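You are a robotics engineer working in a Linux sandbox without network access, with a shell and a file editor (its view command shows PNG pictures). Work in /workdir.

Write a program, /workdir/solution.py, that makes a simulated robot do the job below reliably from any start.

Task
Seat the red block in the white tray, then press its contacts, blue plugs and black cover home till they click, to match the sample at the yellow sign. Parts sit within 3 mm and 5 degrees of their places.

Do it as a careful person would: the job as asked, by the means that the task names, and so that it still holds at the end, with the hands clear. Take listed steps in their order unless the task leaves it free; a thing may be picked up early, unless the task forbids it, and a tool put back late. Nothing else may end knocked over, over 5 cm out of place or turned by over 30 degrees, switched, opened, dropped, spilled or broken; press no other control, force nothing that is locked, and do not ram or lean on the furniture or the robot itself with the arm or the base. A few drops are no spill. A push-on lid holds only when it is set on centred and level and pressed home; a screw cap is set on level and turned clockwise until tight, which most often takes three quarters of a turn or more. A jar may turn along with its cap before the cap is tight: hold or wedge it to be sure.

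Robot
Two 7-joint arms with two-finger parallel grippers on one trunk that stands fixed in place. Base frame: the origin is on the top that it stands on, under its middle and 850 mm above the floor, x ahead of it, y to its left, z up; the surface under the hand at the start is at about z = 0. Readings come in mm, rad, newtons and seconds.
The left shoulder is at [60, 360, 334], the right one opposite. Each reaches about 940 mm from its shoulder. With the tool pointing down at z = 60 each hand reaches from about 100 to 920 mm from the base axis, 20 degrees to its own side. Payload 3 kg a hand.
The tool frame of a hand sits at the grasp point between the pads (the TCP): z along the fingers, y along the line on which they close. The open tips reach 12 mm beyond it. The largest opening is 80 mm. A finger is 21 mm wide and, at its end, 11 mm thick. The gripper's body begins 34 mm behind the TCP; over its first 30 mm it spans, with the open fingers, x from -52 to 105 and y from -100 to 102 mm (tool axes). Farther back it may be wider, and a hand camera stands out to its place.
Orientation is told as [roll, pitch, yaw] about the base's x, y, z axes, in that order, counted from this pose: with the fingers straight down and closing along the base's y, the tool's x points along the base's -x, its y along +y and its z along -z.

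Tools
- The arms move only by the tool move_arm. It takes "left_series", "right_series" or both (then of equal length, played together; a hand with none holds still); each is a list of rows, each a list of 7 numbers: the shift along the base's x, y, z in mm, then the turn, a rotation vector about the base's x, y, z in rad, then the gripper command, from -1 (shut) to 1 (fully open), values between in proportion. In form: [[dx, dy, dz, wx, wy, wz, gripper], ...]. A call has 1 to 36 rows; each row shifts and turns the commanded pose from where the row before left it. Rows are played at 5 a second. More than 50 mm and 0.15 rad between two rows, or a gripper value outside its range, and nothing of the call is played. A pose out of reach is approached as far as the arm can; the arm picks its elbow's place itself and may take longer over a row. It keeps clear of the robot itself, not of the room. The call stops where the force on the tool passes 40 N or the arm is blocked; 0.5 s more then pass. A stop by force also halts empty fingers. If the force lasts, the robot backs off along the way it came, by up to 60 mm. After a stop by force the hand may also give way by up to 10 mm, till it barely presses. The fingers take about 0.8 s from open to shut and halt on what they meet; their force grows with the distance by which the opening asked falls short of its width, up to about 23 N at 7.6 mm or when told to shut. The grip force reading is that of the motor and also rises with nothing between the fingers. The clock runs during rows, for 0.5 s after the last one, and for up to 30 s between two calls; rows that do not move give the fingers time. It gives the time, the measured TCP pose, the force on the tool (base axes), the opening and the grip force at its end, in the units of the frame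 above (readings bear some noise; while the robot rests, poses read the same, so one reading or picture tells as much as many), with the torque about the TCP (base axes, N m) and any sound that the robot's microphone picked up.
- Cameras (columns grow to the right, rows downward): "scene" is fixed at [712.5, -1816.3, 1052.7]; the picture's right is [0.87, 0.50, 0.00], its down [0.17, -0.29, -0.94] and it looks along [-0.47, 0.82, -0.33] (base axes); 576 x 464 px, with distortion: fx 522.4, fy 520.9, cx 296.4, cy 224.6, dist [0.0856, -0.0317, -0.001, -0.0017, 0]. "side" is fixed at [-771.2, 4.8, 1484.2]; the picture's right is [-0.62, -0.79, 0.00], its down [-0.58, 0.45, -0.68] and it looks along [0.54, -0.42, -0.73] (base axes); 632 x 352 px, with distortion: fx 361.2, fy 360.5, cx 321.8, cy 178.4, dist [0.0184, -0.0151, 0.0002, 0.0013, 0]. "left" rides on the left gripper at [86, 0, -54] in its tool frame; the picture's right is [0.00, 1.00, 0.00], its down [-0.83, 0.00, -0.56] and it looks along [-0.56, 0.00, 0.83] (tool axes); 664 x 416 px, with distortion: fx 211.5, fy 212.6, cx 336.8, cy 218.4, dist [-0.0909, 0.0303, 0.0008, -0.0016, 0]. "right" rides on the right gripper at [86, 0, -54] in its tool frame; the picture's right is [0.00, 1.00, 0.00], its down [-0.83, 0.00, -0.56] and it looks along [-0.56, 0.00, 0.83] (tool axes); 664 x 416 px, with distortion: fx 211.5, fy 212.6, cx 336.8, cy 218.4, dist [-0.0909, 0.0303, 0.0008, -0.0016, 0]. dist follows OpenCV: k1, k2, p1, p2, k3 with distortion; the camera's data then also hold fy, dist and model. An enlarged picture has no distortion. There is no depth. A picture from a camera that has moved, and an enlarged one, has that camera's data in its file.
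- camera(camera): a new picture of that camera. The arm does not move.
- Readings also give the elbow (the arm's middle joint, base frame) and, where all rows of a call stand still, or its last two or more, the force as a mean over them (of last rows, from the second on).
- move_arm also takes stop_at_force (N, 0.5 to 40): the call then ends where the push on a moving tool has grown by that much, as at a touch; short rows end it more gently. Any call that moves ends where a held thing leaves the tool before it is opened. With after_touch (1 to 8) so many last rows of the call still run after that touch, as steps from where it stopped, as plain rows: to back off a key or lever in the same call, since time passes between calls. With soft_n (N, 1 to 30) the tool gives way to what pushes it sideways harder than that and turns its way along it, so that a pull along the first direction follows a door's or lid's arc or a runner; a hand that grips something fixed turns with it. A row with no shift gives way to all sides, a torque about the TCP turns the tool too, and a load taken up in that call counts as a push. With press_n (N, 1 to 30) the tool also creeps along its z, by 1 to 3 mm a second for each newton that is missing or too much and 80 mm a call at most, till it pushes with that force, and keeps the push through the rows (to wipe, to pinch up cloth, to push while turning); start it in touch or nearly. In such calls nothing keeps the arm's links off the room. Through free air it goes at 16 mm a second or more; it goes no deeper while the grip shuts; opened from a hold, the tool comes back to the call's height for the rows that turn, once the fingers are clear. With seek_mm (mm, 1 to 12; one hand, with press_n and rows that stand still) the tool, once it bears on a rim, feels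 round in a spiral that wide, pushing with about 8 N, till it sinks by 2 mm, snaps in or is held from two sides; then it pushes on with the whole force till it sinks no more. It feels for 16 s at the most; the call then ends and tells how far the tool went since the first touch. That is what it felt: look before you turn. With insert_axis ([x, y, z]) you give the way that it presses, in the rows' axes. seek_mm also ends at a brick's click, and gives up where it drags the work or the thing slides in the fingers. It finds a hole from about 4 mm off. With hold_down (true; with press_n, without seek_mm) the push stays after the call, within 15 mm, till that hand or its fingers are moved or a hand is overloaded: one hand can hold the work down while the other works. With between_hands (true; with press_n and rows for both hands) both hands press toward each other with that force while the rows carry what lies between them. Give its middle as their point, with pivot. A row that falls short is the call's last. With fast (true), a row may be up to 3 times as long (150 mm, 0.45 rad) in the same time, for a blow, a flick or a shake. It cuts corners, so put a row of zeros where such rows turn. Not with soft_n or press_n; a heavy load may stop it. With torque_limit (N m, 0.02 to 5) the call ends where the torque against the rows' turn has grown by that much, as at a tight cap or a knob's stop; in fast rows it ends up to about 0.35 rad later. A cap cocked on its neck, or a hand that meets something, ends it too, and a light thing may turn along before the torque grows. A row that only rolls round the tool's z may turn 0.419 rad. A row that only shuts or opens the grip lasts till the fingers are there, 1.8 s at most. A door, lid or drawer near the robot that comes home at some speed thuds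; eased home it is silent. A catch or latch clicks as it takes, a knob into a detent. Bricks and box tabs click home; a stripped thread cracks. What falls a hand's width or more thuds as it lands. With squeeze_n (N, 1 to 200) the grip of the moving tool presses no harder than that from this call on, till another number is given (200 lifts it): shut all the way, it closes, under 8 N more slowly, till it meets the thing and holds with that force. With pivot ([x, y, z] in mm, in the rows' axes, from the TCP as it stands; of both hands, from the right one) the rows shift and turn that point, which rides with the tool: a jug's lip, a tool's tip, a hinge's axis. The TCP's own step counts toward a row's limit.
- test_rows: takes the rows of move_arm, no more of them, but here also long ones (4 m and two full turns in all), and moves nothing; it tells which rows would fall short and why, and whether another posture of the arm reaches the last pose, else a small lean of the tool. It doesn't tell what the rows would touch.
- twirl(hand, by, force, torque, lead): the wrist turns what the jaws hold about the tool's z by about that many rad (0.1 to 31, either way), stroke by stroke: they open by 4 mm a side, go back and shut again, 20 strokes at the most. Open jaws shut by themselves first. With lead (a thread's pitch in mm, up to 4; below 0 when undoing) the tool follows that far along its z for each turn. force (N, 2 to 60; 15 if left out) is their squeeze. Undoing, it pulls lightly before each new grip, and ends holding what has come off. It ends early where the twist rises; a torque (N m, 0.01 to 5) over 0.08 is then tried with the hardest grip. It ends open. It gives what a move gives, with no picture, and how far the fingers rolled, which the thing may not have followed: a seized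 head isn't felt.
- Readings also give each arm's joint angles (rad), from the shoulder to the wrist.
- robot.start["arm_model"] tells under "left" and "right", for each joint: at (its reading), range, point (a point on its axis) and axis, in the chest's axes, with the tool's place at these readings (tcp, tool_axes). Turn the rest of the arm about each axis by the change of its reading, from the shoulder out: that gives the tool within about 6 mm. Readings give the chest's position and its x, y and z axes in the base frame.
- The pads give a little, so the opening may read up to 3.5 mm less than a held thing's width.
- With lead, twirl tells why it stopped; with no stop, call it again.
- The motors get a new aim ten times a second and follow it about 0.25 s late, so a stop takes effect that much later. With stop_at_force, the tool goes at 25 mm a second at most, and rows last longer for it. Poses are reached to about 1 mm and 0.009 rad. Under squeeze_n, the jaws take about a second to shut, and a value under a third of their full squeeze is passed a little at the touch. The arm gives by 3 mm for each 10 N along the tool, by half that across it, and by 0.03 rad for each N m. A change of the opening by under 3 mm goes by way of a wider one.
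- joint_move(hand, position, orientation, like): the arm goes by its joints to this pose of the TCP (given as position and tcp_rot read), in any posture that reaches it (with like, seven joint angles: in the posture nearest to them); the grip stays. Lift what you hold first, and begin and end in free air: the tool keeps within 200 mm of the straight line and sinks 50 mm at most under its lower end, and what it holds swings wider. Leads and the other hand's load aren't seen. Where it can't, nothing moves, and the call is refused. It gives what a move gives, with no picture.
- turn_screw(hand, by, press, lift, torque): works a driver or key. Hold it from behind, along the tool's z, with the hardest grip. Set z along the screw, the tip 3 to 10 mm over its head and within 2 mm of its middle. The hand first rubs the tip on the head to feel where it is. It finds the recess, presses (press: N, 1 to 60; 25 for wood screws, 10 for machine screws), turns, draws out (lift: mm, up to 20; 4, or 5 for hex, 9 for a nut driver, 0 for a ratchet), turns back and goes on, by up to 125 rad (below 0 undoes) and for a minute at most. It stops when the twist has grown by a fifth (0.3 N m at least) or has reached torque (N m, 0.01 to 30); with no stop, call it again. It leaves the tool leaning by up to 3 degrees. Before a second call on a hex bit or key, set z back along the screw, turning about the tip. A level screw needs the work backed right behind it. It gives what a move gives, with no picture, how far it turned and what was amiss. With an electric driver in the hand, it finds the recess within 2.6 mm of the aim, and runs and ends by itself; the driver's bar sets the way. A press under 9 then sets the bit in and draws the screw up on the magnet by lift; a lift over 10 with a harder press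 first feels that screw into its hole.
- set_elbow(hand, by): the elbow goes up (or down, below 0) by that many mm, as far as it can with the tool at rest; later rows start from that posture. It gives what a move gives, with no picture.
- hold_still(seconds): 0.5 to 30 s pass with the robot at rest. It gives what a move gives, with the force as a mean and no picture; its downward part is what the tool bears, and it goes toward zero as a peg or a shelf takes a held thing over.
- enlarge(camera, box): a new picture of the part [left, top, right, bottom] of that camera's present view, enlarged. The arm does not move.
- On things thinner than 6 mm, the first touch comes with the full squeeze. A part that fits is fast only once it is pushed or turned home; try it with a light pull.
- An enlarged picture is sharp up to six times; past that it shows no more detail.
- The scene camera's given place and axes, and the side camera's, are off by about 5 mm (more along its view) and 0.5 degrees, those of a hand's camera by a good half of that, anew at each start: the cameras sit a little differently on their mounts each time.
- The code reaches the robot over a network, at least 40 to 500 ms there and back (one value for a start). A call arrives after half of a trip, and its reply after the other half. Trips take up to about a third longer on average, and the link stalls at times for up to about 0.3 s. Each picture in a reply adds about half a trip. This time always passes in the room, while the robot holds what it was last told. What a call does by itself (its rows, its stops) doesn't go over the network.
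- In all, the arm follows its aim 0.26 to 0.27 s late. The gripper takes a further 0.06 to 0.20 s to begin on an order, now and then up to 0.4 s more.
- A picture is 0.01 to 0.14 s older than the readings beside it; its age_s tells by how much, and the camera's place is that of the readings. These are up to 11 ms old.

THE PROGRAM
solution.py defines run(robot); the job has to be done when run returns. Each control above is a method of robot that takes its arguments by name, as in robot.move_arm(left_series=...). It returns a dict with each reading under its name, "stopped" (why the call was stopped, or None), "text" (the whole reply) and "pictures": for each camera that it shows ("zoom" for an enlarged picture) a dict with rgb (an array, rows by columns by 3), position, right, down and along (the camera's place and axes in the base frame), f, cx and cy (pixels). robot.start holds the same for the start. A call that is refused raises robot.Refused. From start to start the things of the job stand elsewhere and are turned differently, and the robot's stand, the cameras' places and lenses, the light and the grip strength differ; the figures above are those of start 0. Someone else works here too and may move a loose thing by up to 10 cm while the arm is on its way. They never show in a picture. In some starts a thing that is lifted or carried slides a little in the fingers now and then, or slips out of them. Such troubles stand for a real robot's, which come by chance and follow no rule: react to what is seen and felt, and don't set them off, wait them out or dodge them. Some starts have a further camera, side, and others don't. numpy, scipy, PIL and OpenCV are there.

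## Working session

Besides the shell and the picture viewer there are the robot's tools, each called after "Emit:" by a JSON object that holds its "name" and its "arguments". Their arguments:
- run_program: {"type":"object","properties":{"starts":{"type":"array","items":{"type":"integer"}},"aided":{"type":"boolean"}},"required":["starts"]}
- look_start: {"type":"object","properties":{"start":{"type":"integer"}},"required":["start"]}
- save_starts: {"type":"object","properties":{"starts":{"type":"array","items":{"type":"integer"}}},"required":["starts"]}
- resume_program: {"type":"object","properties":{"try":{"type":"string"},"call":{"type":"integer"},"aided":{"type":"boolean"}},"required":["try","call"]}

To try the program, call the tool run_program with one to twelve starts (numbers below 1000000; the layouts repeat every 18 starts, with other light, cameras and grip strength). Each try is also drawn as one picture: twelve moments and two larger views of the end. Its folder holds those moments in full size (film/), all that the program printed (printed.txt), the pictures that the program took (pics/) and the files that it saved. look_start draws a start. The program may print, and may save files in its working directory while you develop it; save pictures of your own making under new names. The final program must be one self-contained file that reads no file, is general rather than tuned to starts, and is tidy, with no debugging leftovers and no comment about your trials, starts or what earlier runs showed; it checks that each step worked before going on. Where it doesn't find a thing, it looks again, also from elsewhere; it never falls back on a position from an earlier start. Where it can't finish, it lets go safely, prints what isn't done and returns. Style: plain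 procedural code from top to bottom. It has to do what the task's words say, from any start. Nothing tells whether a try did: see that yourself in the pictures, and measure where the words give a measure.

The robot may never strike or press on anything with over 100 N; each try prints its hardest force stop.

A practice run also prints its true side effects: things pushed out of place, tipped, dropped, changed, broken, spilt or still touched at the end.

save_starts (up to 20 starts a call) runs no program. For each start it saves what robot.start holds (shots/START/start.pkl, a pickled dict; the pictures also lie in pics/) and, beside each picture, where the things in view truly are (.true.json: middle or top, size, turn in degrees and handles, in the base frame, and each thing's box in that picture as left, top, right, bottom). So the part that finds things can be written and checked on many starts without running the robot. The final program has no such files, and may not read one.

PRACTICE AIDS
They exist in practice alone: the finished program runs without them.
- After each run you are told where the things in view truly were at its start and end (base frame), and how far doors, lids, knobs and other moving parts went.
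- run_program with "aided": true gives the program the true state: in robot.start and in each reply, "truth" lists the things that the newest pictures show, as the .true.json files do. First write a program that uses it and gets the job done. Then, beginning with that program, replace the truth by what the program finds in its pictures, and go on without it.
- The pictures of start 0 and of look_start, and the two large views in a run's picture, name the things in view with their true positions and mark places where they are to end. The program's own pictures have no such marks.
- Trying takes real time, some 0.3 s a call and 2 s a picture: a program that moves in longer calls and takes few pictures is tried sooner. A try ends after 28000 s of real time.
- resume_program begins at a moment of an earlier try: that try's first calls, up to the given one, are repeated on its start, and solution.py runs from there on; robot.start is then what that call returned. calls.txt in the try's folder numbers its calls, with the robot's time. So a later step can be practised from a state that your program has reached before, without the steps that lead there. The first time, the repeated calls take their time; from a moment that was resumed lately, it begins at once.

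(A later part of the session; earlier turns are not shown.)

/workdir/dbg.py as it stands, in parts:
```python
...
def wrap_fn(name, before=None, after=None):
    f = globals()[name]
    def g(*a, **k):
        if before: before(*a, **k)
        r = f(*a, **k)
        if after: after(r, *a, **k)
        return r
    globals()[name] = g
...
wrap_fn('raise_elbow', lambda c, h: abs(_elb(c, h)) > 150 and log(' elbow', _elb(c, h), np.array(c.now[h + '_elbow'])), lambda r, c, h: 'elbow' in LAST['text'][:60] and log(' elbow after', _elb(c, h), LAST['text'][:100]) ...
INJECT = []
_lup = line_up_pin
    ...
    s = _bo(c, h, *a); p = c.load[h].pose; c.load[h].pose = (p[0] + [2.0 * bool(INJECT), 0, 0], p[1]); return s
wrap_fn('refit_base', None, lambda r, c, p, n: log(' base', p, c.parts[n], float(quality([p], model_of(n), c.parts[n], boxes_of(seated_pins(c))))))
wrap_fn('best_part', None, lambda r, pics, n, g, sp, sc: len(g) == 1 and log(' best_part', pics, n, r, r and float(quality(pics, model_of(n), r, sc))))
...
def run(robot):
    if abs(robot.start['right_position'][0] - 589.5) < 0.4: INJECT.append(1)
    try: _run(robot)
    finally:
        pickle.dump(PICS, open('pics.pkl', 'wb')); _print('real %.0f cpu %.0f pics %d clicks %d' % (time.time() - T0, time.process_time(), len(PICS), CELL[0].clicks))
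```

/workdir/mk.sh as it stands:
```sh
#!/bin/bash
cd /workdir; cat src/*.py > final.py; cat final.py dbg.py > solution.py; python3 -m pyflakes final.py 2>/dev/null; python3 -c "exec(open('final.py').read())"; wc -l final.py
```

```bash
cd /workdir && cat src/f_skills.py
```

```text
# ---------------------------------------------------------------- picking up

def tip_depth(pitch):
    """How far below the TCP the lowest corner of the fingers lies."""
    return 12.0 * np.cos(np.radians(pitch)) + 10.5 * abs(np.sin(np.radians(pitch)))


def upright(pose, point, share=1.0):
    """The pose after it has been turned about one of its points towards the vertical."""
    rotation = blend(pose, (pose[0], swing(pose[1][:, 2], EZ) @ pose[1]), share)[1]
    return place(pose, point) - rotation @ point, rotation


def part_grasps(name, pose):
    shares, lifts = ((0, 0.5, 1), (0, 4)) if tilt(pose) > 4 or pose[0][2] > 4 else ((0,), (0,))
    for share, lift, yaw, x, pitch, opening in itertools.product(
            shares, lifts, (0, 180), (0, -12, 12, -24, 24, -33, 33, -42, 42), (0, -15, 15, 28), (68, 58)):
        frame = upright(pose, np.array([x, 0, 17.0]), share)
        tool = compose(frame, tool_at((x, 0, FINGERTIPS_AT[name] + lift + tip_depth(pitch)), yaw, pitch))
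        askew = abs(90 - angle_between(tool[1][:, 1], pose[1][:, 2]))
        if askew < 13 and angle_between(tool[1][:, 2], -pose[1][:, 2]) < 30:
            yield abs(x) / 8 + max(pitch / 3, -pitch / 5) + (opening < 60) + 3 * share + lift / 2 + askew / 5, tool, opening


def pin_grasps(kind, pose):
    if tilt(pose) > 45:
        spot = place(pose, [0, 0, 4.0])
        for opening in (24, 16, 11):
            yield 8 - opening / 3, tool_at([*spot[:2], max(13.3, spot[2] + 7)], heading(pose[1][:, 2])), opening
        return
    frame = pose if tilt(pose) > 3 else upright(pose, np.array([0, 0, 26.0]))
    for yaw, pitch, opening in itertools.product(range(0, 360, 15), range(-36, 37, 12), (22, 14)):
        tool = compose(frame, tool_at((0, 0, FINGERTIPS_AT[kind] + tip_depth(pitch)), yaw, pitch))
        yield abs(pitch) / 8 + 1.5 * (opening < 20), tool, opening


def later_strain(cell, hand, name, held):
    """The cost of setting the block into the tray when it is held like this."""
    if name != "block":
        return 0.0
    effort = strain(hand, compose(shifted(cell.parts["tray"], POCKET_FLOOR * EZ), inverse(held)))
    return 3 * effort ** 4 + 50 * (effort > 0.97)


def repeats(cell, hand, tool):
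    """How often a grip like this one has been tried before."""
    return sum(other == hand and np.linalg.norm(pose[0] - tool[0]) < 15 and np.abs(pose[1] - tool[1]).max() < 0.3
               for other, pose in cell.grips)


def hover_over(cell, name, pose):
    """Brings the handiest hand just above a thing, and gives that hand and its pose for the grip."""
    options = [(cost + later_strain(cell, hand, name, compose(inverse(tool), pose)) + 4 * repeats(cell, hand, tool), hand, tool, opening)
               for cost, tool, opening in (pin_grasps if name in PIN_LENGTH else part_grasps)(name, pose) for hand in SHOULDER]
    for hand, tool, opening in ranked(cell, options, pose):
        use_hand(cell, hand)
        cell.opening[hand] = opening
        back = -tool[1][:, 2] if name in SIZE else EZ if tilt(pose) > 45 else pose[1][:, 2]
        if travel(cell, hand, at_height(shifted(tool, 29 * back), HOVER_HEIGHT), [tool]):
            cell.grips.append((hand, tool))
            return hand, tool
    raise Trouble("there is no room to take it")


def take(cell, name, pose, pics):
    """Grips a thing that these pictures show, after a last look at it, and gives the hand that holds it."""
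    hand, tool = hover_over(cell, name, pose)
    cell.pins = [pin for pin in cell.pins if pin[1] is not pose]
    cell.parts.pop(name, None)
    model, bodies = model_of(name), thing_boxes(name, pose)
    last = photograph(cell, hand, np.concatenate([corners(body, 8.0) for body in bodies]))
    found = fit(pics + [last], model, pose, (1.5, 1.5, 1, 2, 2, 0.01 if name in PIN_LENGTH else 2), (1.5, 1, 0.7))
    if quality([last], model, fit([last], model, found, (1, 1, 0.01, 0.01, 0.01, 0.01), (1, 0.7))) < 0.25:
        cell.lost = pose[0]
        raise Trouble("it is no longer where it was")
    tool = shifted(tool, (middle(name, found) - middle(name, pose)) * [1, 1, 0])
    move(cell, hand, tool, 8.0, stop_at_force=4.0)
    if tool_pose(cell, hand)[0][2] > tool[0][2] + 3:
        cell.lost = pose[0]
        raise Trouble("the fingers did not get down to it")
    if name in PIN_LENGTH and tilt(found) < 3:
        found = upright(found, np.array([0, 0, 21.0]))
    close_on(cell, hand, name, found, found[0])
    return hand


def close_on(cell, hand, name, pose, home):
    """Shuts the fingers on a thing and notes how the pads have lined it up between them."""
    position, rotation = compose(inverse(tool_pose(cell, hand)), pose)
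    if name in PIN_LENGTH:
        side = unit(EY - rotation[1, 2] * rotation[:, 2])
        rotation = np.stack([np.cross(side, rotation[:, 2]), side, rotation[:, 2]], axis=1)
        width = 2 * (SHANK_RADIUS if rotation[2, 2] > -0.5 else PIN_RADIUS[name])
    else:
        width = SIZE[name][1]
    opening, measured = cell.opening[hand], set_fingers(cell, hand, 0.0)
    if not width - 3.5 < measured < width + 1.5:
        set_fingers(cell, hand, opening)
        cell.lost = home
        raise Trouble("the fingers did not close on it")
    lined = swing(rotation[:, 1], np.sign(rotation[1, 1]) * EY)
    cell.load[hand] = SimpleNamespace(name=name, pose=(lined @ position * [1, 0, 1], lined @ rotation), width=measured, home=home)


def release(cell, hand, by):
    set_fingers(cell, hand, cell.load.pop(hand).width + by)


def fetch_part(cell, name):
    for round_ in range(6):
        if name not in cell.parts:
            search(cell, round_)
            continue
        expected = cell.parts[name]
        pics = inspect(cell, place(expected, [0, 0, SIZE[name][2] + 2]), around(expected, 72, 62, 0, 40))
        spread = (5, 5, 0.5, 0.01, 0.01, 5) if tilt(expected) < 1 and abs(expected[0][2]) < 3 else (5, 5, 3, 4, 4, 5)
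        pose = best_part(pics, name, [expected], spread, ()) if pics else None
        if pose is None:
            cell.lost = cell.parts.pop(name)[0]
        else:
            cell.parts[name] = pose
            note_pins(cell, pics, pose[0], 62, 8, SURE)
            return take(cell, name, pose, pics)
    raise Trouble("it was not found")


def appeal(cell, pin, kind):
    """How worthwhile it is to go and look at this possible pin."""
    tries = sum(np.linalg.norm(middle(*pin[:2]) - spot) < 10 for spot in cell.tried)
    return min(pin[2], 0.55) * 0.75 ** tries * (1.0 if pin[0] == kind else 0.3)


def fetch_pin(cell, kind):
    round_ = 0
    while round_ < 6:
        choice = [pin for pin in cell.pins if appeal(cell, pin, kind) > (0.2 if round_ < 2 else 0.12)]
        if not choice or cell.lost is not None:
            round_ += cell.lost is None
            search(cell, round_ - 1)
            continue
        expected = max(choice, key=lambda pin: appeal(cell, pin, kind))
        spot = middle(*expected[:2])
        cell.tried.append(spot)
        pics = inspect(cell, spot, around((spot, np.eye(3)), 42, 42, -spot[2], 46 - spot[2]))
        if pics:
            note_pins(cell, pics, spot, 40, 6, SURE if round_ < 2 else 0.26)
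            for name, pose, _ in cell.pins:
                if name == kind and np.linalg.norm(middle(kind, pose) - spot) < 25:
                    return take(cell, kind, pose, pics)
    raise Trouble("no more of them were found")


def measure_load(cell, hand):
    """Measures how the block or the cover has slid and turned between the pads, if its top is in good view."""
    load = cell.load[hand]
    model, top = model_of(load.name), SIZE[load.name][2]
    pic = dict(photograph(cell, hand, around(load_pose(cell, hand), 58, 27, top - 12, top)), load=[])
    held, grip, best = compose(pic["tool"], load.pose), inverse(load.pose)[0], 0.5
    for x, z, angle in sorted(itertools.product((0, -4, 4), (0, -3, -6, -9, -12, 3), range(-18, 19, 6)), key=np.linalg.norm):
        pose = compose(held, (grip - turn(0, angle) @ grip + [x, 0, z], turn(0, angle)))
        pose = fit([pic], model, pose, (2, 0.7, 3, 1, 4, 1), (2, 1.5, 1, 0.6, 0.4))
        score = quality([pic], model, pose) * (local(pose, pic["pose"][0])[2] > top + 30)
        if score > best:
            best, load.pose = score, compose(inverse(pic["tool"]), pose)
        if best > 0.65:
            break


def hand_over(cell, giver):
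    """The hand that has taken a lying pin by its shank offers its head to the other hand."""
    taker, load, side = OTHER[giver], cell.load[giver], 1 if giver == "right" else -1
    if taker not in cell.correction:
        use_hand(cell, taker)
    rest(cell, taker)
    if not travel(cell, giver, tool_at(MEETING, 90 * side, -45)):
        raise Trouble("the hands could not meet")
    pin, facing = load_pose(cell, giver), tool_at(MEETING, -90 * side, -45)[1]
    cell.opening[taker] = 22.0

    def grip_pose(back):
        return place(pin, [0, 0, FINGERTIPS_AT[load.name] + 12 + back]), swing(-facing[:, 2], pin[1][:, 2]) @ facing

    if not travel(cell, taker, grip_pose(130), [grip_pose(0)]):
        raise Trouble("the hands could not meet")
    pics = []
    for back, aside in ((70, 50), (45, 0)):
        move(cell, taker, shifted(grip_pose(back), aside * EX))
        pics.append(photograph(cell, taker, around(pin, 25, 25, -5, 50)))
    screens = finger_boxes(tool_pose(cell, giver), load.width)
    pin = fit(pics, model_of(load.name), pin, (3, 3, 3, 6, 6, 0.01), (4, 3, 2, 1, 0.7), screens)
    try:
        if move(cell, taker, grip_pose(0), 8.0, stop_at_force=4.0):
            raise Trouble("the hands touched each other")
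        close_on(cell, taker, load.name, pin, load.home)
    except Trouble:
        move(cell, taker, grip_pose(130))
        raise
    release(cell, giver, 12.0)
    nudge(cell, giver, -90 * tool_pose(cell, giver)[1][:, 2])
    use_hand(cell, taker)
    return taker


# ---------------------------------------------------------------- assembling

def holder(cell):
    return next(iter(cell.load), None)


def aim(cell, hand, target):
    """The tool pose that brings the load to the target pose."""
    return compose(target, inverse(cell.load[hand].pose))


def lower(cell, hand, goal, step, force):
    """Lowers the tool towards the goal till it meets this force, and gives the height that is left."""
    move(cell, hand, shifted(goal, -0.4 * force * EZ * (force > 5)), step, stop_at_force=force)
    return tool_pose(cell, hand)[0][2] - goal[0][2]


def refit_base(cell, pic, name):
    """Measures the tray, or the block in it, once more."""
    screens, model = boxes_of(seated_pins(cell)), model_of(name)
    pose = fit([pic], model, cell.parts[name], (3, 3, 0.1, 0.01, 0.01, 2), (2.5, 1.5, 1, 0.6, 0.5), screens)
    if quality([pic], model, pose, screens) < 0.4:
        survey(cell)
        raise Trouble("the tray is no longer where it was")
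    note_part(cell, name, pose)


def bring_over(cell, hand, base, height, yaws):
    """Carries the block or the cover over its seat, measures both, and gives the pose of the seat."""
    use_hand(cell, hand)
    name = cell.load[hand].name
    options = [(0.0, hand, aim(cell, hand, compose(cell.parts[base], flat_pose(0, 0, height + 9, yaw))), 58) for yaw in yaws]
    for _, tool, _ in ranked(cell, options, cell.parts[base], -1.0):
        back = unit(tool[1][:, 0] * [-1, -1, 0])
        asides = [turn(angle) @ back * (45 + abs(angle) / 4) for angle in (0, 60, -60, 100, -100)]
        if any(travel(cell, hand, shifted(tool, aside + 60 * EZ), [shifted(tool, 40 * EZ), tool]) for aside in asides):
            break
    else:
        put_down(cell, hand)
        raise Trouble("its seat is out of reach with this grip")
    yaw = 180 * (compose(tool, cell.load[hand].pose)[1][:, 0] @ cell.parts[base][1][:, 0] < 0)
    refit_base(cell, photograph(cell, hand, around(cell.parts[base], 76, 48, 24, 24)), base)
    seat = compose(cell.parts[base], flat_pose(0, 0, height, yaw))
    if not travel(cell, hand, aim(cell, hand, shifted(seat, 50 * EZ))):
        raise Trouble("the hand did not get there")
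    measure_load(cell, hand)
    return seat


def feel_in(cell, hand, width, force):
    """Feels round for the opening with the load bearing on its rim, and pushes the load in."""
    play(cell, hand, [cell.aimed[hand]] * 2, press_n=force, seek_mm=width, insert_axis=[0.0, 0.0, -1.0])


def height_over(cell, hand, pose):
    return load_pose(cell, hand)[0][2] - pose[0][2]


def seat_block(cell):
    hand = holder(cell) or fetch_part(cell, "block")
    seat = bring_over(cell, hand, "tray", POCKET_FLOOR, [0])
    lower(cell, hand, aim(cell, hand, shifted(seat, 13 * EZ)), 8.0, 5.0)
    if lower(cell, hand, aim(cell, hand, seat), 2.0, 7.0) > 3.5:
        feel_in(cell, hand, 3.0, 6.0)
    if height_over(cell, hand, seat) > 3.5:
        raise Trouble("it did not go into the pocket")
    release(cell, hand, 9.0)
    cell.parts["block"] = seat
    pics = inspect(cell, place(seat, [0, 0, 26]), around(seat, 76, 48, 9, 24))
    found = best_part(pics, "block", [seat], (3, 3, 3, 3, 3, 3), ()) if pics else None
    if found is None or np.abs(place(found, HOLES) - place(seat, HOLES)).max() > 2.5:
        cell.lost = cell.parts.pop("block")[0]
        raise Trouble("it does not sit flat in the tray")
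    cell.joined = True
    note_part(cell, "block", flat_pose(*found[0][:2], seat[0][2], heading(found[1][:, 0])))


def line_up_pin(cell, hand, hole):
    """Brings the pin over its hole, measures the block, and gives the tool's pose with the pin seated."""
    use_hand(cell, hand)
    seat = hole_pose(cell, hole, -SHANK)
    options = [(0.0, hand, aim(cell, hand, compose(seat, flat_pose(0, 0, 0, yaw))), 13) for yaw in range(0, 360, 15)]
    if not any(travel(cell, hand, shifted(tool, 56 * EZ), [tool]) for _, tool, _ in ranked(cell, options, cell.parts["block"], -1.5)):
        put_down(cell, hand)
        raise Trouble("its hole is out of reach with this grip")
    refit_base(cell, photograph(cell, hand, around(cell.parts["block"], 56, 29, 24, 24)), "block")
    return aim(cell, hand, (hole_pose(cell, hole, -SHANK)[0], upright(load_pose(cell, hand), np.zeros(3))[1]))


def press(cell, hand, top, opening, force):
    """Presses down with the fingertips at this pose, and gives the height at which they came to rest above it."""
    cell.opening[hand] = opening
    for tool in sorted((compose(top, tool_at(12 * EZ, yaw)) for yaw in (0, 180)), key=lambda pose: strain(hand, pose)):
        if travel(cell, hand, shifted(tool, 25 * EZ), [tool]):
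            height = lower(cell, hand, tool, 3.0, force)
            nudge(cell, hand, 35 * EZ)
            return height
    raise Trouble("it is out of reach for pressing")


def seat_pin(cell, hole, kind):
    if hole in cell.seated:
        return press_pin(cell, cell.hand, hole)
    hand = holder(cell) or fetch_pin(cell, kind)
    if cell.load[hand].pose[1][2, 2] > -0.5:
        hand = hand_over(cell, hand)
    tool, clicks = line_up_pin(cell, hand, hole), cell.clicks
    lower(cell, hand, shifted(tool, 22 * EZ), 8.0, 4.0)
    left = lower(cell, hand, shifted(tool, 9 * EZ), 2.0, 7.0) + 9
    if cell.clicks == clicks and left > SHANK - 3:
        feel_in(cell, hand, 5.0, 12.0)
        tool = cell.aimed[hand][0] * [1, 1, 0] + tool[0] * EZ, tool[1]
        left = cell.aimed[hand][0][2] - tool[0][2]
    if cell.clicks == clicks and left < SHANK - 3:
        left = lower(cell, hand, shifted(tool, -2 * EZ), 2.5, 16.0)
    if cell.clicks == clicks and left > 10:
        nudge(cell, hand, 40 * EZ)
        cell.misses += 1
        if cell.misses % 2 == 0:
            put_down(cell, hand)
        raise Trouble("it did not go into its hole")
    release(cell, hand, 6.0)
    cell.seated[hole] = kind
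    nudge(cell, hand, 40 * EZ)
    if cell.clicks == clicks:
        press_pin(cell, hand, hole)


def press_pin(cell, hand, hole):
    clicks = cell.clicks
    head = compose(hole_pose(cell, hole, PIN_LENGTH[cell.seated[hole]] - SHANK), flat_pose(0, 0, 0, 0))
    height = press(cell, hand, head, 0.0, 22.0)
    if height < -4:
        del cell.seated[hole]
        cell.lost = head[0]
        raise Trouble("it is not in its hole")
    if cell.clicks == clicks and height > 1.2:
        raise Trouble("it did not click home")


def seat_cover(cell):
    if not cell.covered:
        hand = holder(cell) or fetch_part(cell, "cover")
        seat = bring_over(cell, hand, "block", COVER_SEAT - POCKET_FLOOR, [0, 180])
        lower(cell, hand, aim(cell, hand, shifted(seat, 40 * EZ)), 8.0, 5.0)
        if lower(cell, hand, aim(cell, hand, shifted(seat, 10 * EZ)), 2.5, 4.0) > 8:
            nudge(cell, hand, 30 * EZ)
            raise Trouble("it did not go over the pins")
        release(cell, hand, 9.0)
        cell.parts["cover"], cell.covered = seat, True
        nudge(cell, hand, 35 * EZ)
    seat, clicks = cell.parts["cover"], cell.clicks
    for x in (0, -30, 30):
        height = press(cell, cell.hand, compose(seat, flat_pose(x, 0, SIZE["cover"][2], 0)), 38.0, 30.0)
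        if cell.clicks > clicks and height < 1.5:
            break
    pics = inspect(cell, place(seat, [0, 0, 22]), around(seat, 76, 48, -4, 37))
    found = best_part(pics, "cover", [seat], (3, 3, 3, 3, 3, 3), boxes_of(seated_pins(cell))) if pics else None
    if found is None or np.abs(place(found, HOLES) - place(seat, HOLES)).max() > 2.0:
        raise Trouble("it does not sit flat on the block")


def put_down(cell, hand):
    """Sets the load down gently where it was taken from, or else where the hand is."""
    load, pose = cell.load[hand], load_pose(cell, hand)
    if load.pose[1][2, 2] > -0.5:
        goal = tool_at([*load.home[:2], HOVER_HEIGHT], heading(load.home - SHOULDER[hand]) + EASY_YAW[hand])
    else:
        goal = aim(cell, hand, (load.home + 15 * EZ, upright(pose, np.zeros(3))[1]))
    travel(cell, hand, goal)
    nudge(cell, hand, -(load_pose(cell, hand)[0][2] + 2) * EZ, 3.0, stop_at_force=3.5)
    cell.lost = load_pose(cell, hand)[0]
    release(cell, hand, 12.0)


# ---------------------------------------------------------------- the job

def persist(cell, what, step, *arguments):
    """Tries a step till it works, a few times at the most, and tells whether it did."""
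    for _ in range(6):
        try:
            step(cell, *arguments)
            return True
        except (Trouble, cell.robot.Refused) as trouble:
            print(f"{what}: {trouble}")
    return False


def tidy_up(cell):
    for hand in list(cell.load):
        put_down(cell, hand)
    for hand in SHOULDER:
        rest(cell, hand)


def run(robot):
    cell = SimpleNamespace(
        robot=robot, now={}, aimed={}, opening={hand: 80.0 for hand in SHOULDER}, hand="right", load={}, clicks=0,
        mount={}, photos={hand: 0 for hand in SHOULDER}, correction={}, area=None, surveys=0, lost=None, tried=[], grips=[], misses=0,
        parts={}, pins=[], pattern=[], seated={}, joined=False, covered=False)
    note(cell, robot.start)
    for hand in SHOULDER:
        cell.aimed[hand] = tool_pose(cell, hand)
        note_mount(cell, hand, robot.start["pictures"][hand])
    steps = [("block", seat_block), ("cover", seat_cover)]
    if all(persist(cell, "looking", step) for step in (get_bearings, survey, read_sample)):
        order = sorted(range(len(HOLES)), key=lambda hole: cell.pattern[hole] == "blue")
        steps[1:1] = [(f"{cell.pattern[hole]} pin {hole + 1}", seat_pin, hole, cell.pattern[hole]) for hole in order]
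        while steps and persist(cell, *steps[0]):
            del steps[0]
    else:
        steps.insert(1, ("contacts and plugs",))
    persist(cell, "clearing the hands", tidy_up)
    print("Not done: " + ", ".join(step[0] for step in steps) if steps else "Done.")
```

```bash
cd /workdir && python3 - <<'E'
s=open('dbg.py').read()
a=s.index('INJECT = []'); b=s.index("wrap_fn('refit_base'")
s=s[:a]+s[b:]
s=s.replace("    if abs(robot.start['right_position'][0] - 589.5) < 0.4: INJECT.append(1)\n","")
open('dbg.py','w').write(s)
E
./mk.sh; cat rep.py ctx.py; cat summ.py
```

```text
1450 final.py
import sys,glob,re
for d in sorted(glob.glob(f'/workdir/runs/{sys.argv[1]}_*'),key=lambda d:int(d.split('start')[1])):
    print(d.split('/')[-1],' | '.join(l.strip()[:110] for l in open(d+'/printed.txt').read().strip().split('\n')[-14:]))
import sys,glob
d=glob.glob(f'/workdir/runs/{sys.argv[1]}')[0]; t0,t1=float(sys.argv[2]),float(sys.argv[3]); w=int(sys.argv[4]) if len(sys.argv)>4 else 230
for l in open(d+'/trace.txt'):
    if t0<=float(l[:7].split()[0])<=t1 and ' photo ' not in l: print(l.rstrip()[:w].replace('  ',' '))
import json,glob,pickle
for s in range(18):
    seen={}
    for f in sorted(glob.glob(f'shots/{s}/pics/*.true.json')):
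        for t in json.load(open(f))['things']:
            seen[(t['name'],tuple(t['centre']))]=t
    st=pickle.load(open(f'shots/{s}/start.pkl','rb'))
    print('==',s,st['left_position'],st['right_position'],list(st['pictures']))
    for k,t in sorted(seen.items()):
        if 'straight pin' in k[0]: continue
        print('  ',t['name'],t['centre'],t.get('size'),t.get('yaw'),t.get('tilt'),t.get('foot_top_z'), {a:b for a,b in t.items() if a not in('name','centre','size','yaw','tilt','foot_top_z','box','handles','moves','axis','pivot','now','shut_open')} or '')
```

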